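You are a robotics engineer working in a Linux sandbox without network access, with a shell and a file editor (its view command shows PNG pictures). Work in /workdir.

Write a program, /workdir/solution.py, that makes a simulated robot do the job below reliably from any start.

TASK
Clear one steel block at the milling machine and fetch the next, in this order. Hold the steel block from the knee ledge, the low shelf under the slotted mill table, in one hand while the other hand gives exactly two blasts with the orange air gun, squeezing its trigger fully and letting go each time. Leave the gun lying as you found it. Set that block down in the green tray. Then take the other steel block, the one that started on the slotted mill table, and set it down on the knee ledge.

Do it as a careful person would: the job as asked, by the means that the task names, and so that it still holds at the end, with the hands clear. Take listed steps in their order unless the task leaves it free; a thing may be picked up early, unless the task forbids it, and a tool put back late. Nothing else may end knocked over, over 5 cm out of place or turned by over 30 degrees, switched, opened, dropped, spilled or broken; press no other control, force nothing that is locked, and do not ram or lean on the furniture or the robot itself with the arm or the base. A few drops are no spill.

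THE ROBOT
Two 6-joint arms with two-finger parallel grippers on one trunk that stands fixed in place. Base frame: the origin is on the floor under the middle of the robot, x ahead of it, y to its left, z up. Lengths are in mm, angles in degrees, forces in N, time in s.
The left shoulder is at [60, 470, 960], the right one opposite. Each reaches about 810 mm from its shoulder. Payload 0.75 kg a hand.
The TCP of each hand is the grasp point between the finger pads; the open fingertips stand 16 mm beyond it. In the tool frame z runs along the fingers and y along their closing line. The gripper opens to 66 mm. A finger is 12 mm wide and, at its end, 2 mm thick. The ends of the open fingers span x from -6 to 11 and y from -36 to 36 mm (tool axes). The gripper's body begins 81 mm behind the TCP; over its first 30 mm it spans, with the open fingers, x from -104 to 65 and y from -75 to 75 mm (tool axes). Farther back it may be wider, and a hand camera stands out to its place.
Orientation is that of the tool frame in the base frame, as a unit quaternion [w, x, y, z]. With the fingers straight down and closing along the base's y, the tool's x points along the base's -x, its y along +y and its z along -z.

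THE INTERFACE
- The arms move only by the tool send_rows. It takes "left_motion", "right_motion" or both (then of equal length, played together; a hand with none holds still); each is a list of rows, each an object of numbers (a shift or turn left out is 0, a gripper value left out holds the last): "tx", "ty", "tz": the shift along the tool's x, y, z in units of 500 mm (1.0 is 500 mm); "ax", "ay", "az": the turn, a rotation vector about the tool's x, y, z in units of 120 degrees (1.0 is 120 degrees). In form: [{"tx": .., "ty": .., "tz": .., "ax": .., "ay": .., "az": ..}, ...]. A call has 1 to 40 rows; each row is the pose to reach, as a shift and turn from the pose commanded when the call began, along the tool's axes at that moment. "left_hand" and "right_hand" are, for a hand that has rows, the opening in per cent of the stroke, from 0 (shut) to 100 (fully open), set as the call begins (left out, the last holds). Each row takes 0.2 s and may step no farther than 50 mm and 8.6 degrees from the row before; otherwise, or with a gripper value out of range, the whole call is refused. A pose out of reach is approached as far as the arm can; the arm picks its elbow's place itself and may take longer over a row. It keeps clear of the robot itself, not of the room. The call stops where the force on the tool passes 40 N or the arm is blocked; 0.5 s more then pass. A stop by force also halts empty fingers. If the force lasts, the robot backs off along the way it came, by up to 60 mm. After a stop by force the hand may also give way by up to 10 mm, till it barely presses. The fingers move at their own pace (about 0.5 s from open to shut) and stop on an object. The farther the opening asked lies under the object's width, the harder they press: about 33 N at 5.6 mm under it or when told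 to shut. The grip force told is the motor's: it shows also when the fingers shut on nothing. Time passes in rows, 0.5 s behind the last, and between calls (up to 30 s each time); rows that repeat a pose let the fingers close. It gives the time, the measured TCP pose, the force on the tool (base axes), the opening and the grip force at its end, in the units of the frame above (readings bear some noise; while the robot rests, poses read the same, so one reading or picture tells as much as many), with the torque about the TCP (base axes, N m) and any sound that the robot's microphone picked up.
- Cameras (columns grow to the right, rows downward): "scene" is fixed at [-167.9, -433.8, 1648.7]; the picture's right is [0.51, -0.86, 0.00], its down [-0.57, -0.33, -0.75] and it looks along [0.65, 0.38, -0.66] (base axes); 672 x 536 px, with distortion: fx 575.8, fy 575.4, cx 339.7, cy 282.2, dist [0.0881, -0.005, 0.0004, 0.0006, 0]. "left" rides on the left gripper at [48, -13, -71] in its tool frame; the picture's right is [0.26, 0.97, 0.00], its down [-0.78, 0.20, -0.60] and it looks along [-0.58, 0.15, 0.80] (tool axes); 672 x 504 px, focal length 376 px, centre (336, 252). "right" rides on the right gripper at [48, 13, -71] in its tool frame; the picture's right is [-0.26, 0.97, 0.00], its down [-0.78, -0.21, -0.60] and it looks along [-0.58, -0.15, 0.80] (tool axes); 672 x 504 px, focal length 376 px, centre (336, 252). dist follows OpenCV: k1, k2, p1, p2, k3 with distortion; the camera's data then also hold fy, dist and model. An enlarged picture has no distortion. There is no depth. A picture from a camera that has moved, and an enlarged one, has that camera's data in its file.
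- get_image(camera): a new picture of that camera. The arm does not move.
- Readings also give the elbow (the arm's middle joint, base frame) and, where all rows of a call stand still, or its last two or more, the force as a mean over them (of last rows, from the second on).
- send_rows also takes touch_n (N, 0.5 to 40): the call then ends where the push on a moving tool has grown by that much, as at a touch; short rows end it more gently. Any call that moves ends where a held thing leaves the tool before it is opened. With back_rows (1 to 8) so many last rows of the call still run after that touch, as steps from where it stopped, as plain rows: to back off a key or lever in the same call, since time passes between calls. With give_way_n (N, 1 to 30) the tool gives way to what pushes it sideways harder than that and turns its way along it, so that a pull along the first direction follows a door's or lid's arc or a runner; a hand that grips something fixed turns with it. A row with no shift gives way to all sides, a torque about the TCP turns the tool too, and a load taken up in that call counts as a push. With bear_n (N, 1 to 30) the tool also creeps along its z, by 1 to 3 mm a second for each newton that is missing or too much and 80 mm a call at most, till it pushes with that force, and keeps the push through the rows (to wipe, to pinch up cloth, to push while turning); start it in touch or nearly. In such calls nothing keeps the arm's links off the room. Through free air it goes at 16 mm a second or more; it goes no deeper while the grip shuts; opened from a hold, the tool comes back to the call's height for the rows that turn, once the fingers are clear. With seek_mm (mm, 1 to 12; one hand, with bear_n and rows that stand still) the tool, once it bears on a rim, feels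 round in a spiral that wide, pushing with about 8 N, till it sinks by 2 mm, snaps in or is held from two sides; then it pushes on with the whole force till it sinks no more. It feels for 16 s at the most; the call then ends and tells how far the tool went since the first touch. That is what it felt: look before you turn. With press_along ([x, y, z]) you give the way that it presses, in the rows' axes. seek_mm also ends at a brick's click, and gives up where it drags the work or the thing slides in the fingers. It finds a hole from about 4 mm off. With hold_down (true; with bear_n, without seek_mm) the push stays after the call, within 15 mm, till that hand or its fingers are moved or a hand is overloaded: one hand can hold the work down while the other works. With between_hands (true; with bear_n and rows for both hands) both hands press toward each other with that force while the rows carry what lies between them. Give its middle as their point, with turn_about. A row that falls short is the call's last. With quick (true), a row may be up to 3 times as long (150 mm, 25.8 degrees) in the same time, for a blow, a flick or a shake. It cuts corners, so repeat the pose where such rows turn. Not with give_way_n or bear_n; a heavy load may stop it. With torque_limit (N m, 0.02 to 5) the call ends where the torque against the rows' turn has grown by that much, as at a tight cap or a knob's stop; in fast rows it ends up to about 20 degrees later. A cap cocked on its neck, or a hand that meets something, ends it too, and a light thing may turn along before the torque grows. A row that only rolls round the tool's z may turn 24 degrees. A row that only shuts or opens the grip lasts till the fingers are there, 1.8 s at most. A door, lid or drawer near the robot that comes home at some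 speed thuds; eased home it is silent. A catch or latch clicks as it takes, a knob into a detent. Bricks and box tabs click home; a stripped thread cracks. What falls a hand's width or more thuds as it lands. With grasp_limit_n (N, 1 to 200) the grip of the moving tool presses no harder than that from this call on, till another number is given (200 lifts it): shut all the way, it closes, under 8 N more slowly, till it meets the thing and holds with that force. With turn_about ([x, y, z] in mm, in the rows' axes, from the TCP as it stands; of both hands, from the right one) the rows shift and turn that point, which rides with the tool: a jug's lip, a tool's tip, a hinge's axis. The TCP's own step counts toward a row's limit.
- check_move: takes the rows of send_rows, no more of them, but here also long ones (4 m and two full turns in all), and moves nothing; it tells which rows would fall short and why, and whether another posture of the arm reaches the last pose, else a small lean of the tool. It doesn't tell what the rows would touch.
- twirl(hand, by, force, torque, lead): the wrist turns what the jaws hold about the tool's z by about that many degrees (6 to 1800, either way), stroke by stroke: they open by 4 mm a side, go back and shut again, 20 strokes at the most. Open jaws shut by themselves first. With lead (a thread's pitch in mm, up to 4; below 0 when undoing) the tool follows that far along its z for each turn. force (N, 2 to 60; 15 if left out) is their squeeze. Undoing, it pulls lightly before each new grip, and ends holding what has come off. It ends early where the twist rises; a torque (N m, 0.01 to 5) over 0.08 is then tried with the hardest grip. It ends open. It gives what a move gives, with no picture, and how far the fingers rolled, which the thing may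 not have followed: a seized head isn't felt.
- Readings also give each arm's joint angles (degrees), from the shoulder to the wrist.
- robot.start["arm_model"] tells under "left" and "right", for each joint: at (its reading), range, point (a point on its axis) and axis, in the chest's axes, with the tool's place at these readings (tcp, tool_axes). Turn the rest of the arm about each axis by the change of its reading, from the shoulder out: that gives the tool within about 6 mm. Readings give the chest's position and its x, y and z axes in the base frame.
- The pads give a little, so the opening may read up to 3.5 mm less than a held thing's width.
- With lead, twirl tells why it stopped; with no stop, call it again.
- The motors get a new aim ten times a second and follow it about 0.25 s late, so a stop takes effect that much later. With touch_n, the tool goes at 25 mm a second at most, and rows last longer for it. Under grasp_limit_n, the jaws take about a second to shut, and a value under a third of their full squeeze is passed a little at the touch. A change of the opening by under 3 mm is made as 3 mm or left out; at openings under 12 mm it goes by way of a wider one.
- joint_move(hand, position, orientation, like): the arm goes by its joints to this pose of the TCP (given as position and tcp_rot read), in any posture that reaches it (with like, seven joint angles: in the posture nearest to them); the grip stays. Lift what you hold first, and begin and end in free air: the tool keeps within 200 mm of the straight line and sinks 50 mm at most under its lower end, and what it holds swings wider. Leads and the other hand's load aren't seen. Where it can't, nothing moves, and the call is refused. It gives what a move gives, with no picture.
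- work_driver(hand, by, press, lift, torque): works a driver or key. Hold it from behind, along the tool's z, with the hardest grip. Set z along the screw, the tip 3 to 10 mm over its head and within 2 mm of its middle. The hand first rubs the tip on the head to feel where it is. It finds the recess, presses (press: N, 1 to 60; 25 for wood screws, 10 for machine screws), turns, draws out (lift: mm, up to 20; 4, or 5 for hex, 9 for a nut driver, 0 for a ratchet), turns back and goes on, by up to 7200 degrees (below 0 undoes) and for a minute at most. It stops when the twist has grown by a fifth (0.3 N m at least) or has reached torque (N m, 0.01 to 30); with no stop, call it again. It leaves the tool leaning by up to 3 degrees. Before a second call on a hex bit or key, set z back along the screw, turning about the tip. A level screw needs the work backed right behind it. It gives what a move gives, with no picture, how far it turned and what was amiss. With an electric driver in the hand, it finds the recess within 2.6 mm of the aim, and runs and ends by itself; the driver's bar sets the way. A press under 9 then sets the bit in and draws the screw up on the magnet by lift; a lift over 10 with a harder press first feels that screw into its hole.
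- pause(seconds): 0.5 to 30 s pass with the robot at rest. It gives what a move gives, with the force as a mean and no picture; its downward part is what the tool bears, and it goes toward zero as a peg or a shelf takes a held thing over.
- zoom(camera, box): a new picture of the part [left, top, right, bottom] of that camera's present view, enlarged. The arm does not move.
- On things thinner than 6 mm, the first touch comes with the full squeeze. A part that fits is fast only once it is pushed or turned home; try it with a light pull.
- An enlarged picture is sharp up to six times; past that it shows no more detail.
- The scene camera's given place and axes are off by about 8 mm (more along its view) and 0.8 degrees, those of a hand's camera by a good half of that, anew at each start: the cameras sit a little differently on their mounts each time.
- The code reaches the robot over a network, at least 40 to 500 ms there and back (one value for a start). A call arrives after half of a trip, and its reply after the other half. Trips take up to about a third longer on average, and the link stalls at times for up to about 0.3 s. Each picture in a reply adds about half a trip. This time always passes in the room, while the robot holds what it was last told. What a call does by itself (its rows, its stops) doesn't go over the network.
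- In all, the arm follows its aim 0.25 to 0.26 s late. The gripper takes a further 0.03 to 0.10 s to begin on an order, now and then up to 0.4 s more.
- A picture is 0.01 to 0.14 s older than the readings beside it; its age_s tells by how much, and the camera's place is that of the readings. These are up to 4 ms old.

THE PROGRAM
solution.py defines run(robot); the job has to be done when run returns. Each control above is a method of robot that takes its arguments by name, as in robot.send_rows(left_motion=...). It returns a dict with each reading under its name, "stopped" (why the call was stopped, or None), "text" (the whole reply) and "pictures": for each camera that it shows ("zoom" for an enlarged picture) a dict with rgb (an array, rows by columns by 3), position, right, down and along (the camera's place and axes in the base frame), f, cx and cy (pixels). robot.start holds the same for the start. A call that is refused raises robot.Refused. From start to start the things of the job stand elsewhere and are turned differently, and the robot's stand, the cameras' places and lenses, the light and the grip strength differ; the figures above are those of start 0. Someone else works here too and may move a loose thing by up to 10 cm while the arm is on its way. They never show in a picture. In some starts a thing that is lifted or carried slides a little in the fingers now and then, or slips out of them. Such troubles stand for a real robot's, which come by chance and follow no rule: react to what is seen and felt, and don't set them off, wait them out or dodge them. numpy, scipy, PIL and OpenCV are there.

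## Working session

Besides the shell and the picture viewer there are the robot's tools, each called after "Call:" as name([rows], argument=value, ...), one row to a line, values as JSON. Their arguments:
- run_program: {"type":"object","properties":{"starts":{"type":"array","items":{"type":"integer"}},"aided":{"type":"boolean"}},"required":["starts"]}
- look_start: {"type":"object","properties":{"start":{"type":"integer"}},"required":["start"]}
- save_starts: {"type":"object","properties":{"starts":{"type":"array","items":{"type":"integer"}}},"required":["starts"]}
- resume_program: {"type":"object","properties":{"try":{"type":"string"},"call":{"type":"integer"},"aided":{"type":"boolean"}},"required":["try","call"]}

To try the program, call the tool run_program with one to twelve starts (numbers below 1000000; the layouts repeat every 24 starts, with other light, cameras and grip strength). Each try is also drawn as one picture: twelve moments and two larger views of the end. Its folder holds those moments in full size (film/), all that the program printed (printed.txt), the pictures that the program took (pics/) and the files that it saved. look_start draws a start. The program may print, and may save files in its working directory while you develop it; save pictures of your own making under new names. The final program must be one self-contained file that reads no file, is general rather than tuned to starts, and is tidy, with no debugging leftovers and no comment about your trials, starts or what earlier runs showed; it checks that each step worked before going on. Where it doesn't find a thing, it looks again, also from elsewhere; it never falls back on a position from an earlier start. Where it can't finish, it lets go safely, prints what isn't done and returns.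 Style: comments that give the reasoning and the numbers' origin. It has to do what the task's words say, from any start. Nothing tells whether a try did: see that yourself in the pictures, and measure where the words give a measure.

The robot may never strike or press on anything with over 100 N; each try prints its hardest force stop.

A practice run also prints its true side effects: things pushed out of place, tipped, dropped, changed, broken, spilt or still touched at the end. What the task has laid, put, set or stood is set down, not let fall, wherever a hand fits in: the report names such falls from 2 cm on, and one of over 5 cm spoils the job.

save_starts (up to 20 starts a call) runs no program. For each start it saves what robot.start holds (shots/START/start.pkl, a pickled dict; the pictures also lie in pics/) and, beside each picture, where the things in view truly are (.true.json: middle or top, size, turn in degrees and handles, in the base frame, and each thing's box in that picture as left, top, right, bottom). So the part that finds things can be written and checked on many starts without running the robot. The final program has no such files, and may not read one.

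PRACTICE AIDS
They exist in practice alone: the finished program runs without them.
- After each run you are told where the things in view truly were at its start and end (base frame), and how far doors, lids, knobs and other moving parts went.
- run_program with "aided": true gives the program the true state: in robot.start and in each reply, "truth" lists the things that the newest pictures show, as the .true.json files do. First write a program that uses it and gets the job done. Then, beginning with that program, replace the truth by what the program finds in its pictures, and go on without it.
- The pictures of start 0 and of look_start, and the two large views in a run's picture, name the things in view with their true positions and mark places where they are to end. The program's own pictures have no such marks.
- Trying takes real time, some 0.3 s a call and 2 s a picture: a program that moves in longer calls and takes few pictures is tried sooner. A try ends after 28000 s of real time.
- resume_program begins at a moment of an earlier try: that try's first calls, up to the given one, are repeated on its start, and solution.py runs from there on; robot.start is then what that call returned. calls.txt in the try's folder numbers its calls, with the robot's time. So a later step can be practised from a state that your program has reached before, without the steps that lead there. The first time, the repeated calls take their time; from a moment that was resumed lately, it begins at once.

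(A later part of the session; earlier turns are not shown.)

```bash
cd /workdir && ls && cat build.sh && wc -l src/*.py && ls runs | tail -20
```

```text
anchor.py
ba.py
build.sh
cal0.py
clampv.py
cloud.py
core.py
dev.py
diag1.py
ed.py
errfit.py
exp1.py
exp2.py
fmap.py
fmap2.py
fmap3.py
fmap4.py
fmap5.py
fmap6.py
fr.py
fr2.py
fr3.py
gunpose.py
kin.py
lg.py
m_.py
my
pics
plan_test.py
rect.py
runs
sfm.py
shots
sim.py
sim2.py
sim3.py
solution.py
src
start0
summ.py
t1.py
t10.py
t2.py
t3.py
t4.py
t5.py
t6.py
t7.py
t8.py
t9.py
tri.py
#!/bin/bash
cd /workdir; cat src/a_geometry.py src/b_views.py src/c_scene.py src/d_find.py src/e_job.py > core.py
if [ "$1" = final ]; then cp core.py solution.py; else cat core.py src/z_log.py > solution.py; fi
python -c "import ast;ast.parse(open('solution.py').read())" && wc -l core.py
  306 src/a_geometry.py
  130 src/b_views.py
  144 src/c_scene.py
  136 src/d_find.py
  602 src/e_job.py
   32 src/z_aided.py
   30 src/z_log.py
 1380 total
020_start307
020_start308
020_start309
020_start310
020_start311
021_start23
021_start306
021_start4
022_start120
022_start306
023_start3
024_start0
024_start1
024_start12
024_start15
024_start16
024_start7
025_start1
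025_start12
025_start16
```

```bash
cd /workdir && cat src/a_geometry.py src/b_views.py src/c_scene.py
```

```text
"""Blow off a steel block at the milling machine, put it in the tray and fetch the next.

The hand cameras first calibrate both arms and find the machine. The left hand then holds the
block from the knee ledge before the nozzle while the right hand squeezes the air gun where it
lies, so that the gun never has to be laid back. The left hand sets its block in the tray and
the right hand brings the other one from the mill table to the ledge.

Lengths are in mm, angles in degrees; poses are 4 x 4 matrices in the base frame.
"""
import functools
import heapq
import itertools
import math

import cv2
import numpy as np
from scipy.spatial import cKDTree
from scipy.spatial.transform import Rotation


class Trouble(Exception):
    """A step did not work; the text says which."""


class Stopped(Trouble):
    """The robot ended a move early: it met something, or lost what it held."""


class OutOfReach(Trouble):
    """An arm has no clear way to take a block, or to bring it to a place."""


# ------------------------------------------------------------------------------------ geometry

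def turn(axis, degrees):
    """Rotation about the axis 'x', 'y' or 'z'."""
    i, j = {'x': (1, 2), 'y': (2, 0), 'z': (0, 1)}[axis]
    c, s = math.cos(math.radians(degrees)), math.sin(math.radians(degrees))
    R = np.eye(3)
    R[i, i], R[i, j], R[j, i], R[j, j] = c, -s, s, c
    return R


def pose(position, R=np.eye(3)):
    T = np.eye(4)
    T[:3, :3], T[:3, 3] = R, position
    return T


def flat(x, y, z, yaw=0):
    """Pose of something that lies level."""
    return pose((x, y, z), turn('z', yaw))


def nudge(six):
    """A small pose change from a rotation vector and a shift."""
    return pose(six[3:], cv2.Rodrigues(np.radians(six[:3]))[0])


def difference(A, B):
    """Rotation vector and shift, in the axes of A, that lead from A to B."""
    D = np.linalg.inv(A) @ B
    return np.r_[Rotation.from_matrix(D[:3, :3]).as_rotvec(degrees=True), D[:3, 3]]


def gap(A, B):
    """Distance and angle between two poses."""
    six = difference(A, B)
    return np.linalg.norm(six[3:]), np.linalg.norm(six[:3])


def apply(T, points):
    return np.asarray(points, float) @ T[:3, :3].T + T[:3, 3]


def yaw_of(T):
    return math.degrees(math.atan2(T[1, 0], T[0, 0]))


def put(T, x=None, y=None, z=None):
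    """The same pose with some of its coordinates replaced."""
    return pose([old if new is None else new for old, new in zip(T[:3, 3], (x, y, z))], T[:3, :3])


def raised(T, height):
    return pose((0, 0, height)) @ T


def back(T, distance):
    """The tool drawn back along its fingers."""
    return T @ pose((0, 0, -distance))


def aim(heading, lean, roll=0, sway=0):
    """Fingers down, their tips leaning toward the heading; at roll 0 the camera looks that way."""
    return turn('z', heading) @ turn('x', sway) @ turn('y', 180 - lean) @ turn('z', roll)


def shell(x, y, z, step=12):
    """Points on the faces of a box."""
    axes = [np.linspace(a, b, math.ceil(abs(b - a) / step) + 1) for a, b in (x, y, z)]
    points = np.stack(np.meshgrid(*axes, indexing='ij'), -1)
    outer = np.ones(points.shape[:3], bool)
    outer[1:-1, 1:-1, 1:-1] = False
    return points[outer]


# ----------------------------------------------------------------------------------- the robot

# Link lengths and joint ranges are those of robot.start["arm_model"].
SHOULDER = {'left': np.array([60., 470, 960]), 'right': np.array([60., -470, 960])}
UPPER_ARM, FOREARM, HAND = np.array([60., 0, 300]), 300, 200
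STROKE = 66
# Some degrees inside the ranges leave room for the joints' errors. The wrist stays bent, since a
# straight one swings its neighbours round for a small step, and so does the elbow: near full
# stretch the joints' friction alone reads as the 40 N that stop a move.
LOWEST = np.array([-167, -96, 40, -167, 8, -167])
HIGHEST = np.array([167, 65, 170, 167, 120, 167])


def links(side, q):
    """Poses of the elbow, the forearm's end, the wrist and the tool for six joint angles."""
    upper = turn('z', q[0]) @ turn('y', q[1])
    elbow = pose(SHOULDER[side] + upper @ UPPER_ARM, upper @ turn('y', q[2]))
    forearm = elbow @ pose((0, 0, FOREARM), turn('z', q[3]))
    wrist = forearm @ pose((0, 0, 0), turn('y', q[4]))
    return elbow, forearm, wrist, wrist @ pose((0, 0, HAND), turn('z', q[5]))


def forward(side, q):
    return links(side, q)[3]


def solve(side, T, limits=True):
    """Joint angles (elbow up, wrist bent down) for a tool pose, or None if it is out of reach."""
    wrist = back(T, HAND)[:3, 3] - SHOULDER[side]
    reach, upper = np.linalg.norm(wrist), np.linalg.norm(UPPER_ARM)
    if not 50 < reach < upper + FOREARM:
        return None
    crank = math.atan2(UPPER_ARM[0], UPPER_ARM[2])
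    at_shoulder = math.acos((upper ** 2 + reach ** 2 - FOREARM ** 2) / (2 * upper * reach))
    at_elbow = math.acos((upper ** 2 + FOREARM ** 2 - reach ** 2) / (2 * upper * FOREARM))
    arm = np.degrees([math.atan2(wrist[1], wrist[0]),
                      math.acos(wrist[2] / reach) - at_shoulder - crank,
                      math.pi - at_elbow + crank])
    M = (turn('z', arm[0]) @ turn('y', arm[1] + arm[2])).T @ T[:3, :3]
    hand = np.degrees([math.atan2(M[1, 2], M[0, 2]),
                       math.atan2(math.hypot(M[0, 2], M[1, 2]), M[2, 2]),
                       math.atan2(M[2, 1], -M[2, 0])])
    q = np.r_[arm, hand]
    return q if not limits or ((q >= LOWEST) & (q <= HIGHEST)).all() else None


# A row may step 50 mm and 8.6 degrees; about half of that is kept for the friction's play.
STEP_MM, STEP_DEG = 24, 5


def swing(side, start, end):
    """Rows of joint angles that lead evenly from one posture to another."""
    count = max(1, math.ceil(np.abs(end - start).max() / STEP_DEG))
    while True:
        path = np.linspace(start, end, count + 1)
        poses = [forward(side, q) for q in path]
        excess = max(max(mm / STEP_MM, deg / STEP_DEG) for mm, deg in map(gap, poses, poses[1:]))
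        if excess <= 1:
            return list(path[1:])
        count = math.ceil(count * excess)


def trace(side, poses, step=STEP_MM, limits=True):
    """Rows of joint angles along straight lines through the poses, or None if the arm can't."""
    path = []
    for A, B in zip(poses, poses[1:]):
        six, (mm, deg) = difference(A, B), gap(A, B)
        count = max(1, math.ceil(max(mm / step, deg / STEP_DEG)))
        for k in range(1, count + 1):
            q = solve(side, A @ nudge(six * k / count), limits)
            if q is None or (path and np.abs(q - path[-1]).max() > 20):  # the wrist would flip
                return None
            path.append(q)
    return path


# The arm's outline, from the gripper's data sheet and pictures of it. In tool axes: the fingers'
# rail, its housing, the bracket with the box that stands out at -x, and the camera at +x.
GRIPPER = np.vstack([shell((-19, 19), (-75, 75), (-97, -81)),
                     shell((-32, 32), (-45, 45), (-97, -88)),
                     shell((-65, 18), (-20, 20), (-135, -97), 20),
                     shell((-21, 21), (-21, 21), (-23, 0)) @ turn('y', 25).T + (-82.5, 0, -104.6),
                     shell((42, 65), (-25, 25), (-88, -64))])
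LINKS = (shell((-16, 16), (-20, 20), (0, 200), 40),    # in the axes of the elbow,
         shell((-20, 20), (-36, 36), (-100, 18), 25),  # of the forearm's end
         shell((-45, 20), (-26, 26), (-18, 68), 25))   # and of the wrist


def finger_corners(opening, sign):
    """Corners of the wedge that one finger makes, tip first, in tool axes."""
    return np.array([(x, sign * (opening / 2 + y), z)
                     for xs, ys, z in (((-4, 8), (0, 3), 16), ((-20, 26), (0, 19), -45))
                     for x in xs for y in ys])


class Arm:
    """One arm, moved by true joint angles: the readings plus the offsets that the cameras found."""

    # A joint stays put until its command has crossed a band of friction. The band is added to
    # the command at each reversal; these are about 4/5 of the widths measured by moving each
    # joint to and fro, since too much would overshoot while too little is made up by settle().
    PLAY = np.array([0.3, 2.1, 0.7, 0.4, 0.4, 0.4])
    # What is left between reading and command is sag under weight, up to about these angles.
    MOST_SAG = np.array([1, 4, 3, 3, 3, 3])

    def __init__(self, robot, side):
        self.robot, self.side = robot, side
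        self.offsets, self.slack = np.zeros(6), np.zeros(6)
        self.sag = np.array([0, 1.2, 0.3, 0, 0, 0])  # the bands' middles with an empty hand
        self.load = None  # pose of the held block in tool axes
        # Rows count from the pose last commanded, which is unknown until one has been given.
        self.command = self.note(robot.start)
        self.note(robot.joint_move(hand=side, position=robot.start[side + '_position'],
                                   orientation=robot.start[side + '_tcp_rot'],
                                   like=robot.start[side + '_joint angles']))

    def note(self, reply):
        """Take in a reply; the pose is read more finely than the joints, so they come from it."""
        R = Rotation.from_quat(np.roll(reply[self.side + '_tcp_rot'], -1)).as_matrix()
        T = pose(reply[self.side + '_position'], R)
        self.reading = solve(self.side, T, limits=False)
        self.opening = reply[self.side + '_gripper_width']
        return T

    @property
    def joints(self):
        return self.reading + self.offsets

    @property
    def tool(self):
        return forward(self.side, self.joints)

    def send(self, poses, **more):
        """One call of send_rows, in its units of 120 degrees and 500 mm."""
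        keys, units = ('ax', 'ay', 'az', 'tx', 'ty', 'tz'), np.repeat([120, 500], 3)
        rows = [dict(zip(keys, (difference(self.command, T) / units).tolist())) for T in poses]
        reply = self.robot.send_rows(**{self.side + '_motion': rows}, **more)
        measured = self.note(reply)
        self.command = measured if reply['stopped'] else poses[-1]
        if reply['stopped']:
            raise Stopped(f"the {self.side} arm {reply['stopped']}")
        return reply

    def play(self, path, slower=1):
        """Run through rows of true joint angles."""
        last, poses = self.joints, [self.command]
        for q in path:
            step, last = q - last, q
            # The whole band is crossed within the first 0.2 degrees of a new direction.
            self.slack = np.clip(self.slack - 12 * step, -self.PLAY / 2, self.PLAY / 2)
            command = forward(self.side, q - self.offsets - self.sag - self.slack)
            six = difference(poses[-1], command)
            # With the band added, a row may be too long. And where the shoulder lifts against a
            # bending elbow, their friction reads as 30 N or more: above a degree a row, as 40.
            lifting = -step[1] if q[2] < 85 and step[2] > step[1] / 4 else 0
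            mm, deg = gap(poses[-1], command)
            parts = slower * math.ceil(max(mm / 45, deg / 8, lifting, 1))
            poses += [poses[-1] @ nudge(six * (k + 1) / parts) for k in range(parts)]
        for first in range(1, len(poses), 40):
            self.send(poses[first:first + 40])
        self.sag = np.clip(self.sag + self.joints - last, -self.MOST_SAG, self.MOST_SAG)

    def follow(self, path):
        """Run through rows; a stop that may be due to friction alone gets one slower try."""
        try:
            self.play(path)
        except Stopped as stop:
            if 'force' not in str(stop) or self.joints[2] > 85:
                raise
            self.play(path[np.abs(np.array(path) - self.joints).max(1).argmin():], slower=3)

    def go(self, legs):
        """Follow the legs of a way. Their last rows are short, since a fast arm coasts on."""
        for leg in legs:
            *_, before, end = [self.joints] + leg
            self.follow(leg[:-1] + [end + share * (before - end) for share in (0.5, 0.2, 0)])

    def glide(self, T, step=STEP_MM):
        """Go along a straight line; it has been planned within the limits, with room to spare."""
        path = trace(self.side, [self.tool, T], step, limits=False)
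        if path is None:
            raise Trouble(f'the {self.side} arm cannot reach a pose')
        self.follow(path)

    def settle(self, T, within=1.5, step=8):
        """Go slowly to a pose and correct until the readings agree with it."""
        for _ in range(6):
            self.glide(T, step=step)
            mm, deg = gap(self.tool, T)
            if mm < within and deg < within:
                return
        if mm > within + 3:
            raise Trouble(f'the {self.side} hand stays {mm:.0f} mm off its aim')

    def grip(self, opening):
        """Move the fingers alone; the row lasts until they have arrived or met something."""
        return self.send([self.command], **{self.side + '_hand': 100 * opening / STROKE})


# ------------------------------------------------------------------- pictures and calibration

class View:
    """A picture from a hand camera, with the camera's pose and the picture's SIFT features."""

    def __init__(self, arm):
        picture = arm.robot.get_image(camera=arm.side)['pictures'][arm.side]
        self.side, self.reading, self.rgb = arm.side, arm.reading, np.asarray(picture['rgb'])
        # OpenCV puts pixel centres on whole numbers, the camera's data half a pixel farther.
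        self.K = np.array([[picture['f'], 0, picture['cx'] - 0.5],
                           [0, picture['f'], picture['cy'] - 0.5], [0, 0, 1]])
        axes = np.column_stack([picture[name] for name in ('right', 'down', 'along')])
        self.camera = pose(picture['position'], Rotation.from_matrix(axes).as_matrix())
        self.mount = np.linalg.inv(forward(arm.side, arm.reading)) @ self.camera

        # What rides with the hand is blanked out; the rim covers the mount's error of 3 mm.
        riders = [finger_corners(arm.opening, sign) for sign in (-1, 1)]
        if arm.load is not None:
            riders.append(apply(arm.load, shell((-24, 24), (-24, 24), (-22, 22), 48)))
        hidden = np.zeros(self.rgb.shape[:2], np.uint8)
        for corners in riders:
            outline = self.pixels(apply(self.camera @ np.linalg.inv(self.mount), corners))
            cv2.fillConvexPoly(hidden, cv2.convexHull(outline.astype(np.int32)), 1)
        self.free = 1 - cv2.dilate(hidden, np.ones((25, 25), np.uint8))

        # The machine is dark, so the shadows are lifted and weak features are let in.
        grey = (255 * (cv2.cvtColor(self.rgb, cv2.COLOR_RGB2GRAY) / 255) ** 0.6).astype(np.uint8)
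        sift = cv2.SIFT_create(nfeatures=1500, contrastThreshold=0.015)
        keys, found = sift.detectAndCompute(grey, self.free)
        found = np.zeros((0, 128), np.float32) if found is None else found
        spots = np.array([key.pt for key in keys]).reshape(-1, 2) - 0.25  # SIFT's own bias
        self.rays = np.c_[spots, np.ones(len(spots))] @ np.linalg.inv(self.K).T
        self.features = np.sqrt(found / np.maximum(found.sum(1, keepdims=True), 1))

    def pixels(self, points):
        seen = apply(np.linalg.inv(self.camera), points) @ self.K.T
        return seen[..., :2] / np.maximum(seen[..., 2:], 1)

    def corrected(self, error):
        """The camera's pose for six joint offsets and six errors of its mount."""
        return forward(self.side, self.reading + error[:6]) @ self.mount @ nudge(error[6:])

    def shared_rays(self, other):
        """Rays of up to 60 features that both pictures show (mutual best, with Lowe's ratio)."""
        if min(len(self.rays), len(other.rays)) < 20:
            return None
        unlike = 2 - 2 * self.features @ other.features.T
        mine, theirs = np.arange(len(unlike)), unlike.argmin(1)
        mutual, best = unlike.argmin(0)[theirs] == mine, unlike[mine, theirs]
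        unlike[mine, theirs] = 4
        good = np.flatnonzero(mutual & (best < 0.8 ** 2 * unlike.min(1)))
        if len(good) < 15:
            return None
        good = good[np.linspace(0, len(good) - 1, min(60, len(good))).astype(int)]
        return self.rays[good], other.rays[theirs[good]]


class Calibration:
    """Finds the errors of the joints and camera mounts that make all pictures agree.

    The readings are off by degrees, which is centimetres at the ledge. But two rays to the same
    feature must meet, and the arms' known links give the scale, so no marker is needed.
    """

    # Spreads to expect. The six joint offsets add up to the 2 to 6 degrees by which a hand may be
    # off, and the mount's turn and shift to the 0.4 degrees and 5 mm given for a hand camera.
    # The flex is what changes from picture to picture: about a third of a pixel.
    ARM = np.array([0.6, 0.6, 0.6, 1.5, 1.5, 2.2, 0.25, 0.25, 0.25, 3, 3, 3])
    FLEX = np.array([0.05, 0.05, 0.05, 0.4, 0.4, 0.4])

    def __init__(self):
        self.views, self.pairs = [], []
        self.state = np.zeros(24)  # left arm, right arm, then each picture, in units of the spreads

    def columns(self, side):
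        return slice(0, 12) if side == 'left' else slice(12, 24)

    def error(self, side):
        return self.state[self.columns(side)] * self.ARM

    def add(self, view):
        for index, other in enumerate(self.views):
            rays = view.shared_rays(other)
            if rays is not None:
                self.pairs.append((len(self.views), index, *rays))
        self.views.append(view)
        self.state = np.r_[self.state, np.zeros(6)]

    def place_cameras(self):
        for view, flex in zip(self.views, self.state[24:].reshape(-1, 6)):
            view.camera = view.corrected(self.error(view.side)) @ nudge(flex * self.FLEX)

    def slopes(self, index):
        """How each unknown turns (in radians) and shifts one camera, in base axes."""
        view = self.views[index]
        error = self.error(view.side)
        here, local = view.corrected(error), np.zeros((6, len(self.state)))
        local[:, self.columns(view.side)] = np.transpose(
            [difference(here, view.corrected(error + change)) for change in np.diag(self.ARM)])
        local[:, 24 + 6 * index:30 + 6 * index] = np.diag(self.FLEX)
        return np.vstack([here[:3, :3] @ np.radians(local[:3]), here[:3, :3] @ local[3:]])

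    def refine(self, scales):
        """Gauss-Newton steps on the rays' misses in pixels; misses beyond the scale fade out.

        Returns how many pairs of rays then meet within a pixel.
        """
        slopes = [self.slopes(index) for index in range(len(self.views))]
        for scale in scales:
            self.place_cameras()
            normal, gradient, meeting = np.eye(len(self.state)), self.state.copy(), 0
            for i, j, rays_i, rays_j in self.pairs:
                A, B = self.views[i].camera, self.views[j].camera
                a, b, base = rays_i @ A[:3, :3].T, rays_j @ B[:3, :3].T, B[:3, 3] - A[:3, 3]
                if np.linalg.norm(base) < 20:  # too near each other to tell anything
                    continue
                ta, tb, ab = np.cross(base, a), np.cross(base, b), np.cross(a, b)
                to_pixels = self.views[i].K[0, 0] / np.sqrt((ta ** 2 + tb ** 2).sum(1))
                miss = to_pixels * (ta * b).sum(1)
                J = to_pixels[:, None] * (np.c_[np.cross(tb, a), -ab] @ slopes[i]
                                          + np.c_[np.cross(b, ta), ab] @ slopes[j])
                weight = 1 / (max(scale, 1) * (1 + (miss / scale) ** 2)) ** 2
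                normal += J.T @ (J * weight[:, None])
                gradient += J.T @ (weight * miss)
                meeting += (np.abs(miss) < 1).sum()
            self.state -= np.linalg.solve(normal, gradient)
        self.place_cameras()
        return meeting


# ----------------------------------------------------------------------------------- the scene

# The shapes below were measured in calibrated pictures; where they stand is found by sight.
# The machine's axes: origin on the floor under the middle of the ledge's front edge, x into the
# machine. The table overhangs most of the ledge, so hands have to come in from the front.
LEDGE_Z, TABLE_Z = 728, 940
LEDGE_END, TABLE_FRONT = 170, 97
WAY_FRONT = 88  # the bright slideway at the back of the ledge
WAY_OUTLINE = [[(WAY_FRONT, -142), (142, -142), (142, 124), (WAY_FRONT, 124)]]
MACHINE = [((0, 390), (-LEDGE_END, LEDGE_END), (400, LEDGE_Z)),  # knee
           ((TABLE_FRONT, 400), (-486, 514), (882, TABLE_Z)),    # table
           ((132, 390), (-272, 266), (LEDGE_Z, 882)),            # saddle
           ((103, 140), (84, 163), (804, 828)),                  # table lock
           ((72, 140), (-211, -185), (782, 848)),                # saddle lock
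           ((92, 140), (232, 272), (735, 790)),                  # air valve
           ((-120, 0), (-80, 88), (560, 727)),                   # cross handwheel
           ((110, 300), (514, 640), (780, 965)),                 # left handwheel
           ((163, 310), (-68, 95), (TABLE_Z, 962)),              # fixture plate
           ((290, 335), (-100, -45), (TABLE_Z, 982)),            # its right clamp, which lies
           ((311, 356), (-168, -100), (TABLE_Z, 982)),           # aslant,
           ((311, 333), (-128, -106), (TABLE_Z, 1022)),          # and that clamp's stud
           ((285, 355), (90, 170), (TABLE_Z, 1022)),             # its left clamp
           ((100, 460), (-425, -382), (TABLE_Z, 968)),           # the file at the table's end
           ((197, 353), (-74, 82), (1100, 1330)),                # spindle with its cutter
           ((250, 300), (-21, 29), (1035, 1100)),                # and the cutter's stem
           ((95, 550), (-160, 170), (1320, 1800)),               # head
           ((400, 800), (-130, 140), (700, 1800))]               # column
STAND = ((-400, 177), (-700, 700), (780, 833))  # the robot's own, in the base frame

BLOCK_SIDE, BLOCK_HEIGHT = 42, 36  # a block's pose is that of its middle

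# The tray's axes: origin under its middle, y along its long side.
TRAY_RIM, TRAY_FLOOR = 28, 4
TRAY_OUTLINE = [[(-100, -130), (100, -130), (100, 130), (-100, 130)]]
TRAY = [((x - 5, x + 5), (-130, 130), (0, TRAY_RIM)) for x in (-95, 95)] + \
       [((-100, 100), (y - 5, y + 5), (0, TRAY_RIM)) for y in (-125, 125)]

# The gun's axes: origin on the ledge between the trigger's end and the back of the handle,
# y toward the nozzle. Its orange outline is that of the body and of the trigger.
GUN_HEIGHT, NOZZLE = 22, (-5, 191)
GUN_OUTLINE = [[(-26, 86), (-4, 86), (-7, 38), (17, -39), (13, -48), (-1, -52), (-11, -44),
                (-34, 15), (-29, 78)],
               [(-4, 63), (15, 35), (29, -4), (23, -6), (7, 31), (-5, 52)]]
GUN = [((-34, 10), (-52, 86), (0, GUN_HEIGHT)),  # body
       ((10, 29), (-52, 45), (0, 17)),           # trigger
       ((-20, -1), (86, 192), (0, 14)),          # tube
       ((0, 22), (-90, -52), (0, 16))]           # hose coupling

FIRST, SECOND = 'block from the ledge', 'block from the table'
AIR_GUN, GREEN_TRAY = 'air gun', 'green tray'
BLOCK = [((-21, 21), (-21, 21), (-18, 18))]
SHAPES = {FIRST: BLOCK, SECOND: BLOCK, AIR_GUN: GUN, GREEN_TRAY: TRAY}


# ---------------------------------------------------------------------------------- clear ways

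AMPLE, SCANT = 20, 5  # free room that is safe (paths are kept to about 10 mm) and the least taken


def outline_points(side, q, hand_points):
    """Points on an arm and on what its hand carries."""
    frames = links(side, q)
    return np.vstack([apply(T, part) for T, part in zip(frames, (*LINKS, hand_points))])


class Room:
    """Tells for joint angles how far an arm stays from boxes and from the other arm."""

    def __init__(self, side, boxes, other_arm, opening, load, close):
        self.side, self.other_arm = side, cKDTree(other_arm)
        limits = np.array([box for _, box in boxes], float)
        frames = np.array([np.linalg.inv(T @ pose(middle))
                           for (T, _), middle in zip(boxes, limits.mean(2))])
        self.into_boxes = frames[:, :3].transpose(2, 1, 0).reshape(4, -1)
        self.halves = (limits[:, :, 1] - limits[:, :, 0]).T / 2

        tips, roots = [], []
        for sign in (-1, 1):
            corners = finger_corners(opening, sign)
            for share in np.linspace(0, 1.6, 9):  # beyond their wedges the fingers run straight
                ring = corners[:4] + min(share, 1) * (corners[4:] - corners[:4])
                ring[:, 2] = 16 - 61 * share
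                (tips if share < 0.5 else roots).append(ring)
        if load is not None:  # without the block's foot, which has to touch down
            tips.append(apply(load, shell((-21, 21), (-21, 21), (-10, 18), 14)))
        self.points = np.vstack([GRIPPER, *roots, *tips])
        # In slow work close to things, each mm at the fingertips counts threefold.
        self.weights = np.ones(sum(map(len, LINKS)) + len(self.points))
        self.weights[-sum(map(len, tips)):] = 3 if close else 1

    def __call__(self, q):
        points = outline_points(self.side, q, self.points)
        local = points @ self.into_boxes[:3] + self.into_boxes[3]
        out = np.abs(local.reshape(len(points), 3, -1)) - self.halves
        distance = np.sqrt((np.maximum(out, 0) ** 2).sum(1)) + np.minimum(out.max(1), 0)
        # The points lie some 12 mm apart, so two outlines may be nearer than their points.
        to_arm = self.other_arm.query(points, distance_upper_bound=80)[0].min() - 6
        # A stretched elbow or wrist is avoided like a lack of room, from 63 and 25 degrees down.
        elbow = np.interp(q[2], (LOWEST[2], 55, 63, 103), (SCANT, SCANT + 2, AMPLE, 3 * AMPLE))
        return min((distance.min(1) * self.weights).min(), to_arm, elbow, q[4] - 5)

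    def along(self, path):
        return -math.inf if path is None else min(map(self, path))

    def route(self, start, goal, by_ways, risk=None):
        """Cost and legs of the best way between two poses, past any of the by-ways, or None.

        An empty hand swings its joints. A load goes along straight lines, which keep it level,
        and the risk of each place adds to the cost. This is an A* search that works a leg out
        only once it has become the most promising.
        """
        stops = [(T, solve(self.side, T, limits=False)) for T in (start, goal)]
        least = min(SCANT, *(self(q) - 1 for _, q in stops))
        stops += [(T, q) for T, q in ((T, solve(self.side, T)) for T in by_ways)
                  if q is not None and self(q) > 2 * SCANT]
        spots = np.array([np.r_[T[:3, 3] / STEP_MM, q / STEP_DEG] for T, q in stops])
        rows = np.abs(spots[:, None] - spots).max(2) + 3  # a halt takes as long as three rows
        queue, reached = [(0, 0, 0, 0, [])], {}
        while queue:
            bound, cost, there, here, legs = heapq.heappop(queue)
            if there in reached:
                continue
            if legs is None:
                (A, a), (B, b) = stops[here], stops[there]
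                leg = trace(self.side, [A, B]) if risk else swing(self.side, a, b)
                if not leg or self(leg[len(leg) // 2]) < least:  # most legs fail in their middle
                    continue
                rooms = np.array([self(q) for q in leg])
                if rooms.min() >= least:
                    # A row with just ample room costs as much as eight rows of detour.
                    more = 8 * (np.maximum(2 - rooms / AMPLE, 0) ** 3).sum()
                    if risk:
                        more += risk(np.linspace(A[:3, 3], B[:3, 3], len(leg) + 1)[1:]).sum()
                    legs = reached[here] + [leg]
                    heapq.heappush(queue, (bound + more, cost + more, there, here, legs))
            elif there == 1:
                return cost, legs
            else:
                reached[there] = legs
                for onward, total in enumerate(cost + rows[there]):
                    heapq.heappush(queue, (total + rows[onward, 1], total, onward, there, None))
        return None
```

```bash
cd /workdir && cat src/d_find.py
```

```text
# ------------------------------------------------------------------------------ finding things

class Sheet:
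    """A square grid on a level plane. Pictures redrawn on it show what lies there to scale."""

    def __init__(self, frame, half, cell):
        self.cell, count = cell, round(half / cell)
        x, y = np.meshgrid(*[np.arange(-count, count + 1) * cell] * 2)
        self.middle, self.points = frame[:3, 3], apply(frame, np.dstack([x, y, 0 * x]))

    def draw(self, view, image, above=0):
        """The image on this grid, or on one so far above it, and where the view really shows it."""
        at = view.pixels(self.points + (0, 0, above)).astype(np.float32)
        distance = np.linalg.norm(self.middle - view.camera[:3, 3])
        pixels_per_cell = self.cell * view.K[0, 0] / distance
        smooth = cv2.GaussianBlur(image.astype(np.float32), (0, 0), 0.4 * pixels_per_cell)
        drawn = cv2.remap(smooth, at, None, cv2.INTER_LINEAR, borderMode=cv2.BORDER_REPLICATE)
        return drawn, cv2.remap(view.free, at, None, cv2.INTER_NEAREST).astype(np.float32)

    def edges(self, view):
        """The brightness gradient along x and y, levelled off at 1 so that glare counts no more."""
        drawn, seen = self.draw(view, np.log(view.rgb.mean(2) + 10))
        down, across = np.gradient(cv2.GaussianBlur(drawn, (0, 0), 0.7))
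        scale = seen / (np.hypot(down, across) + 0.05)  # thrice the grain of a dark picture
        return across * scale, down * scale, seen

    def stencil(self, outlines, half):
        """Polygons filled in on a small grid of the same cell, as a filter kernel."""
        count = round(half / self.cell)
        kernel = np.zeros((2 * count + 1, 2 * count + 1), np.float32)
        for outline in outlines:
            cv2.fillPoly(kernel, [np.int32(np.round(np.divide(outline, self.cell) + count))], 1)
        return kernel


def best_match(score, near, reach, size, cell, turns, allowed=None):
    """Score and pose of the best fit within reach of a pose, for a thing of that radius.

    It tries the given turns, and then finer ones round the best. A slight pull toward the given
    pose settles what a partial view leaves open.
    """
    def search(centre, reach, angles):
        found = []
        for angle in angles:
            yaw = yaw_of(near) + angle
            sheet = Sheet(flat(*centre, yaw), reach + size, cell)
            away = np.linalg.norm(sheet.points - near[:3, 3], axis=2)
            values = score(sheet) - 2e-4 * (away + abs(angle))
            values[np.linalg.norm(sheet.points - centre, axis=2) > reach] = -1
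            if allowed is not None:
                values[~allowed(sheet.points)] = -1
            index = np.unravel_index(values.argmax(), values.shape)
            found.append((values[index], flat(*sheet.points[index], yaw), angle))
        return max(found, key=lambda match: match[0])

    _, rough, angle = search(near[:3, 3], reach, turns)
    return search(rough[:3, 3], 5 * cell, angle + np.linspace(-0.75, 0.75, 7) * turns.step)[:2]


def find_machine(views):
    """The machine's pose, from the edges of the bright slideway on the dark ledge."""
    def score(sheet):
        down, across = np.gradient(sheet.stencil(WAY_OUTLINE, 150))
        # The short ends fix y all alone, so they weigh as much as the long sides.
        down, across = down / np.abs(down).sum(), across / np.abs(across).sum()
        along_x, along_y, seen = np.sum([sheet.edges(view) for view in views], 0)
        seen = np.maximum(seen, 4)
        return (cv2.filter2D(along_x / seen, -1, across)
                + cv2.filter2D(along_y / seen, -1, down)) / 2

    # The strip stands 2 mm proud. The machine faces the robot somewhere within the arms' reach.
    quality, T = best_match(score, flat(400, 0, LEDGE_Z + 2), 300, 150, 2, range(-8, 9, 4))
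    return quality, put(T, z=0)


def coloured(name, rgb):
    """Where a picture shows the colour of the gun or of the tray."""
    red, green, blue = cv2.GaussianBlur(rgb.astype(np.float32), (0, 0), 1).transpose(2, 0, 1)
    if name == AIR_GUN:  # blue is 0.2 of red on the gun, and 0.6 on the brownest steel
        return (blue < 0.5 * red - 8) & (red > 1.1 * green)
    # The tray is 0.18 greener than grey, all else up to 0.05. At least a quarter of a picture is
    # grey (the fingers are), which gives the camera's own colour cast.
    greenness = (green - 0.6 * red - 0.4 * blue) / (green + 15)
    return greenness > np.percentile(greenness, 25) + 0.08


def find_coloured(name, views, near, reach, turns, allowed=None):
    """How well the coloured outline of the gun or the tray fits, and at which pose.

    A point belongs to the outline if it shows the colour both near the thing's foot and near its
    top; that takes away the sides, which widen the outline in a slanting view.
    """
    outline, heights, size, band, cell = ((GUN_OUTLINE, (7, 15), 100, 7, 1) if name == AIR_GUN
                                          else (TRAY_OUTLINE, (3, 25), 170, 36, 4))
    masks = [coloured(name, view.rgb) for view in views]

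    def score(sheet):
        inside = sheet.stencil(outline, size)
        round_it = cv2.dilate(inside, np.ones((2 * band // cell + 1,) * 2)) - inside
        votes = seen = 0
        for view, mask in zip(views, masks):
            drawn, shown = np.min([sheet.draw(view, mask, above) for above in heights], 0)
            votes, seen = votes + (2 * drawn - 1) * shown, seen + shown
        kernel = (inside / inside.sum() - round_it / round_it.sum()) / 2
        return cv2.filter2D(votes / np.maximum(seen, 1), -1, kernel)

    return best_match(score, near, reach, size, cell, turns, allowed)


def find_block(view, near, reach, surface, allowed, toppled=False):
    """Pose of a block that stands on a surface of that height, by the outline of its top face."""
    half_x, height = (BLOCK_HEIGHT // 2, BLOCK_SIDE) if toppled else (BLOCK_SIDE // 2, BLOCK_HEIGHT)
    x, y = np.meshgrid(*[np.arange(-8, 9.)] * 2)
    bore = np.abs(np.hypot(x, y) - 6) < 1  # the rim of the 12 mm hole through the top
    bore = bore / np.maximum(np.hypot(x, y), 1) / bore.sum()

    def score(sheet):
        along_x, along_y, seen = sheet.edges(view)
        sides = []
        for slope, box, axis, half in ((along_x, (1, 33), 1, half_x),
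                                       (along_y, (2 * half_x - 9, 1), 0, BLOCK_SIDE // 2)):
            # Steel may be lighter or darker than what is behind it, but alike along one side.
            line = np.abs(cv2.blur(slope, box)) / np.maximum(cv2.blur(seen, box), 0.6)
            sides += [np.roll(line, shift, axis) for shift in (-half, half)]
        # The weakest side counts extra, since the table's slots give two sides for nothing.
        square = (2 * np.mean(sides, 0) + np.min(sides, 0)) / 3
        if toppled:
            return square - 0.1
        return 0.65 * square + 0.35 * (cv2.filter2D(along_x, -1, x * bore)
                                       + cv2.filter2D(along_y, -1, y * bore))

    turns = range(-90, 90, 6) if toppled else range(-42, 48, 6)
    quality, T = best_match(score, put(near, z=surface + height), reach, 25, 1, turns, allowed)
    return quality, put(T, z=surface + height / 2)
```

```bash
cd /workdir && sed -n 1,310p src/e_job.py
```

```text
# ------------------------------------------------------------------------------------- the job

PARK = {'left': pose((300, 410, 1130), aim(0, 0)), 'right': pose((300, -450, 1130), aim(0, 0))}
# First looks (x, y, z, heading, lean, roll), high up and as near the robot as the hands begin.
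# They turn every joint and overlap between the hands, as the calibration needs.
SURVEY = {'right': [(300, -400, 1120, 0, 0, 0), (280, -260, 1080, 20, -10, 0),
                    (285, -95, 1060, 20, -5, 20), (300, -140, 1050, 50, 0, 110),
                    (320, -160, 1100, 30, 25, -30), (320, -280, 1060, 30, 15, -70)],
          'left': [(300, 300, 1120, 0, 0, 0), (280, 160, 1080, -20, -10, 0),
                   (280, 60, 1050, -30, -3, -30), (290, 60, 1050, -50, 0, -110),
                   (320, 60, 1100, -30, 25, 30), (320, 170, 1060, -30, 15, 70)]}
ROUND = sum(map(len, SURVEY.values()))

BLOCK_OPENING = 56  # 7 mm a side round a block; wider would brush the nozzle beside it
GRIP_HEIGHT = 8     # TCP over a block's middle: it hangs stably and the tips stay 7 mm up
LIFT = GUN_HEIGHT   # a block goes straight up or down by so much, to be clear of the gun
HOVER = 55          # from so far back the camera sees a whole block and the tips are above it
GUN_LEEWAY = 25     # mm and degrees by which the gun still lies as found; the task allows more
TRIES = 6           # of each step
FOUND = 0.35        # least score of an outline: half of what a thing in plain view gets

# Kinds of grasp: (skew, opening, mm short of the block's middle). Closing fingers square a block
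# up, so wide open they may come in askew. The tight kinds serve beside the clamp or under the
# table's lock, only to bring a block into the open; at 20 mm the tips still have 12 mm of it.
FIRM = [(0, BLOCK_OPENING, 0), (-15, STROKE, 0), (15, STROKE, 0)]
TIGHT = [(skew, opening, short) for skew, opening, _ in FIRM for short in (10, 20)] + \
        [(skew, STROKE, short) for skew in (-25, 25) for short in (0, 10)]
OPEN_TABLE = (230, -270, TABLE_Z + BLOCK_HEIGHT / 2)  # midway between the clamp and the file


def best_of(options):
    """The (score, thing) with the highest score."""
    return max(options, key=lambda option: option[0], default=(-math.inf, None))


def worth(room):
    """A score for free room: what goes beyond ample only decides a tie."""
    return min(room, AMPLE) + min(room, 3 * AMPLE) / 20


class Job:
    def __init__(self, robot):
        self.robot = robot
        self.left, self.right = Arm(robot, 'left'), Arm(robot, 'right')
        self.calibration = Calibration()
        self.machine = None
        self.places = {}     # poses of the loose things that lie where they were last seen
        self.missing = {}    # for the blocks that don't: a point to search round
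        self.held = {}       # for a side that holds a block: its name, and where it stood
        self.way_back = {}   # for a side whose fingers are at a thing: opening and poses to leave
        self.fallen = set()  # blocks that have slipped, and so may lie on their side
        self.detours = []    # hands and spots still to try for a block that is in a tight place
        self.blasts, self.gun_as_found = 0, None

    def other(self, arm):
        return self.right if arm is self.left else self.left

    # ----- seeing

    def look(self, arm):
        """Take a picture; with an empty hand it also adds to the calibration, up to a limit."""
        view = View(arm)
        if arm.load is None and len(self.calibration.views) < ROUND * TRIES:
            self.calibration.add(view)
            if self.machine is not None:
                self.calibrate((3, 1.5, 1, 0.6, 0.6))
        else:
            view.camera = view.corrected(self.calibration.error(arm.side))
        return view

    def calibrate(self, scales):
        meeting = self.calibration.refine(scales)
        for arm in (self.left, self.right):
            arm.offsets = self.calibration.error(arm.side)[:6]
        return meeting

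    def survey(self):
        """Calibrate the arms and find the machine, the gun and the tray."""
        def go(arm, T):
            arm.follow(swing(arm.side, arm.joints, solve(arm.side, T)))

        # Another round, if one is needed, looks from a little farther back.
        shift = 15 * (len(self.calibration.views) // ROUND % 3)
        for arm in (self.left, self.right):
            arm.grip(STROKE)
            go(arm, PARK[arm.side])
        for arm in (self.right, self.left):
            for x, y, z, *angles in SURVEY[arm.side]:
                go(arm, pose((x - shift, y, z - shift), aim(*angles)))
                self.look(arm)
            go(arm, PARK[arm.side])
        self.calibrate((20, 10, 5, 3, 2, 1, 1))
        if self.calibrate((1, 0.6, 0.6, 0.6)) < 150:  # a few for each unknown
            raise Trouble('the pictures share too little to calibrate the arms')

        views = self.calibration.views[-ROUND:]
        quality, machine = find_machine(views)
        if quality < FOUND:
            raise Trouble('the knee ledge is not seen')
        for name, middle, reach, turns in (
                (AIR_GUN, (45, 0, LEDGE_Z), LEDGE_END, range(-180, 180, 12)),
                (GREEN_TRAY, (250, 0, TABLE_Z), 450, range(-90, 90, 10))):
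            quality, T = find_coloured(name, views, machine @ pose(middle), reach, turns)
            if quality < FOUND:
                raise Trouble(f'the {name} is not seen')
            self.places[name] = T
        self.machine = machine
        self.missing = {FIRST: apply(machine, (45, LEDGE_END, LEDGE_Z)),  # each from its arm's side
                        SECOND: apply(machine, (250, -250, TABLE_Z))}

    def see_gun(self, leeway):
        """Find the gun anew from close by; it may be so many mm and degrees off its known pose."""
        before, views = self.places[AIR_GUN], [self.look(self.right)]
        quality, T = find_coloured(AIR_GUN, views, before, 120, range(-42, 43, 6))
        expected = quality >= FOUND and max(gap(before, T)) <= leeway
        if quality < FOUND:
            self.withdraw(self.right)
            ends = apply(self.machine, [(45, y, LEDGE_Z) for y in (-90, 60)])
            views += filter(None, (self.look_at(self.right, end) for end in ends))
            quality, T = find_coloured(AIR_GUN, views, before, 2 * LEDGE_END, range(-180, 180, 12))
            if quality < FOUND:
                raise Trouble(f'the {AIR_GUN} is not seen')
        self.places[AIR_GUN] = T
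        if not expected:
            raise Trouble(f'the {AIR_GUN} is not where it was thought to be')

    def surface(self, points):
        """Height of what a block would stand on at each point, or NaN where it would fall."""
        x, y, z = np.moveaxis(apply(np.linalg.inv(self.machine), points), -1, 0)
        in_tray = (np.abs(apply(np.linalg.inv(self.places[GREEN_TRAY]), points)[..., :2])
                   < TRAY_OUTLINE[0][2]).all(-1)
        (front, rear), (right, left), (underside, _) = MACHINE[1]
        on_table = (z > underside) & (front < x) & (x < rear) & (right < y) & (y < left)
        on_ledge = (z < underside) & (-5 < x) & (x < 125) & (np.abs(y) < LEDGE_END + 5)
        return np.select([on_table & in_tray, on_table, on_ledge],
                         [TABLE_Z + TRAY_FLOOR, TABLE_Z, LEDGE_Z], np.nan)

    def see_block(self, name, view, near, reach):
        """Look for a block round a pose, on the same surface; tells whether it is there."""
        height = float(self.surface(near[:3, 3]))
        if math.isnan(height):
            return False
        others = [T[:3, 3] for other, T in self.places.items()
                  if other != name and SHAPES[other] is BLOCK]

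        def allowed(points):
            apart = [np.linalg.norm(points - middle, axis=2) > BLOCK_SIDE for middle in others]
            return np.all([self.surface(points) == height, *apart], 0)

        # A block scores from 0.7 up, the machine's own corners and slots up to 0.5.
        for toppled in (False, True) if name in self.fallen else (False,):
            quality, T = find_block(view, near, reach, height, allowed, toppled)
            if quality > 0.56:
                self.places[name] = T
                self.missing.pop(name, None)
                return True
        return False

    def miss(self, name):
        self.missing[name] = self.places.pop(name)[:3, 3]

    def look_at(self, arm, point):
        """A picture of a point from as steeply above as the arm can, or None if it can't."""
        room, options = self.room(arm), []
        for heading, (lean, roll), distance in itertools.product(
                range(-75, 76, 15), ((30, 180), (42, 180), (5, 0), (20, 0)), (190, 140)):
            # A little toward -x of the fingers' line, the point shows in the clear above the tips.
            T = pose(point, aim(heading, lean, roll)) @ pose((0.25 * distance, 0, -distance))
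            q = solve(arm.side, T)
            if q is not None and room(q) > AMPLE:
                sight = point - apply(T, (48, 0, -71))  # from the camera
                slant = math.degrees(math.acos(-sight[2] / np.linalg.norm(sight)))
                options.append((distance / 5 + min(room(q), 40) - slant
                                - np.abs(q - arm.joints).max() / 10, T))
        _, T = best_of(options)
        if T is None:
            return None
        self.travel(arm, T)
        return self.look(arm)

    def search(self, arm, name):
        """Look for a block over the ledge and the table, nearest places first."""
        last = self.missing[name]
        ledge = [(45, y, LEDGE_Z) for y in (120, 0, -120)]
        table = [(x, y, TABLE_Z) for x in (170, 290) for y in range(-310, 400, 130)]
        low = last[2] < MACHINE[1][2][0]
        if name == FIRST and not low and SECOND in self.missing:
            self.search(self.right, SECOND)  # so that the one is not taken for the other
            self.park(self.right)
        points = ledge if low else ledge + table if name in self.fallen else table
        points = sorted(apply(self.machine, points), key=lambda p: np.linalg.norm((p - last)[:2]))
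        if not np.isnan(self.surface(last)):
            points.insert(0, np.r_[last[:2], self.surface(last)])
        for point in points:
            view = self.look_at(arm, point + (0, 0, BLOCK_HEIGHT))
            if view is not None and self.see_block(name, view, pose(point), 150):
                return
        raise Trouble(f'the {name} is not seen')

    # ----- planning

    def room(self, arm, without=None, opening=None, load=None, close=False, others=None):
        """The free room of an arm among all that is known, but for the thing that it goes for.

        The other arm counts as it stands, or else at all of the poses given.
        """
        boxes = [(np.eye(4), STAND)] + [(self.machine, box) for box in MACHINE]
        boxes += [(T, box) for name, T in self.places.items() if name != without
                  for box in SHAPES[name]]
        other = self.other(arm)
        hand = [GRIPPER] + [finger_corners(other.opening, sign) for sign in (-1, 1)]
        if other.load is not None:
            hand.append(apply(other.load, shell(*BLOCK[0])))
        points = [outline_points(other.side, solve(other.side, T, limits=False), np.vstack(hand))
                  for T in others or [other.tool]]
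        return Room(arm.side, boxes, np.vstack(points), opening or arm.opening, load, close)

    def by_ways(self, T, lanes, ys):
        """Poses that lead from this one upward and to lanes so far behind the ledge's front."""
        x, _, z = T[:3, 3]
        # The levels are under the table, just over it, and over the tray's rim and the clamps.
        zs = [z, z + 30] + [level for level in (830, 992, 1015, 1080) if level > z + 40]
        xs = [x, x - 45] + [self.machine[0, 3] + lane for lane in lanes]
        return [put(T, *point) for point in itertools.product(xs, ys, zs)]

    def travel(self, arm, T):
        """Move an empty hand to a pose; if need be it passes before the table, on its own side."""
        by_ways = [PARK[arm.side]]
        for end in (arm.tool, T):
            y = end[1, 3]
            by_ways += self.by_ways(end, (0,), (y, y + math.copysign(80, SHOULDER[arm.side][1])))
        way = solve(arm.side, T) is not None and self.room(arm).route(arm.tool, T, by_ways)
        if not way:
            raise Trouble(f'no clear way for the {arm.side} arm')
        arm.go(way[1])

    def park(self, arm):
        if gap(arm.tool, PARK[arm.side])[0] > 40:
            self.travel(arm, PARK[arm.side])

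    def stances(self, arm, name, load, point, others=None):
        """Scores and tool poses for holding a block level at a point, best first.

        Unless the other hand's poses are given, the block is to be set down there and left.
        """
        room = self.room(arm, name, None if others else BLOCK_OPENING, load, True, others)
        options = []
        for yaw in range(0, 360, 10):
            T = flat(*point, yaw_of(self.machine) + yaw) @ np.linalg.inv(load)
            way = [T, T] if others else [raised(T, LIFT), T, back(T, HOVER)]
            free = room.along(trace(arm.side, way))
            if free > SCANT:
                options.append((worth(free), T))
        return sorted(options, key=lambda option: -option[0])

    def plan_carry(self, arm, name, load, start, stances, lift):
        """Legs that bring a block level to a place so far over the best stance that it can get to.

        Also gives that stance, and the loss of score against the best one reached for nothing.
        """
        room, patch = self.room(arm, name, BLOCK_SIDE, load), self.ledge_spot()
        for score, T in stances:
            goal, by_ways = raised(T, lift), []
            for end in (start, goal):  # the lanes lie over the ledge and over the table's front
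                y = end[1, 3] if end[2, 3] > TABLE_Z else patch[1]
                by_ways += self.by_ways(end, (0, 25, 45, 125, 150), (y,))
            way = room.route(start, goal, by_ways, self.risk)
            if way:  # a mm of room at the stance is worth 80 rows of the way
                return way[1], T, stances[0][0] - score + way[0] / 80
        return None, None, math.inf

    def plan_grasp(self, arm, name, stops, kinds, shunned):
        """Tool pose, load and opening of the grasp with the most room, there and at the stops.

        A stop is a point, with the other hand's poses if the block is only to be held there.
        """
        @functools.cache
        def hold(short, lean, roll):
            load = np.linalg.inv(pose((-short, 0, GRIP_HEIGHT), aim(0, lean, roll)))
            return load, [(self.stances(arm, name, load, point, others), 0 if others else LIFT)
                          for point, others in stops]

        options = []
        for skew, opening, short in kinds:
            room = self.room(arm, name, opening, close=True)
            headings = range(skew, skew + 360, 90)
            for heading, lean, roll in itertools.product(headings, range(15, 58, 6), (0, 180)):
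                grasp = (self.places[name] @ flat(0, 0, 0, heading)
                         @ pose((-short, 0, GRIP_HEIGHT), aim(0, lean, roll)))
                # The camera is tilted by 37 degrees; beyond 82 from the plumb it sees no top face.
                slant = abs(lean - 37) if roll else lean + 37
                if slant > 82 or any(max(gap(grasp, other)) < 10 for other in shunned):
                    continue
                way = [back(grasp, HOVER + 10), grasp, raised(grasp, LIFT)]
                free = room.along(trace(arm.side, way))
                if free > SCANT and all(stances for stances, _ in hold(short, lean, roll)[1]):
                    load, places = hold(short, lean, roll)
                    scores = [worth(free)] + [stances[0][0] for stances, _ in places]
                    score = min(scores) + np.mean(scores) / 4 - slant / 10 - (abs(skew) + short) / 3
                    options.append((score, (grasp, load, opening), places))
        ranked = []  # the best few whose ways are clear, from the block to each stop in turn
        for score, grasp, places in sorted(options, key=lambda option: -option[0])[:12]:
            start, load = raised(grasp[0], LIFT), grasp[1]
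            for stances, lift in places:
                legs, start, loss = self.plan_carry(arm, name, load, start, stances, lift)
                if legs is None:
                    break
                score -= loss
            else:
                ranked.append((score, grasp))
```

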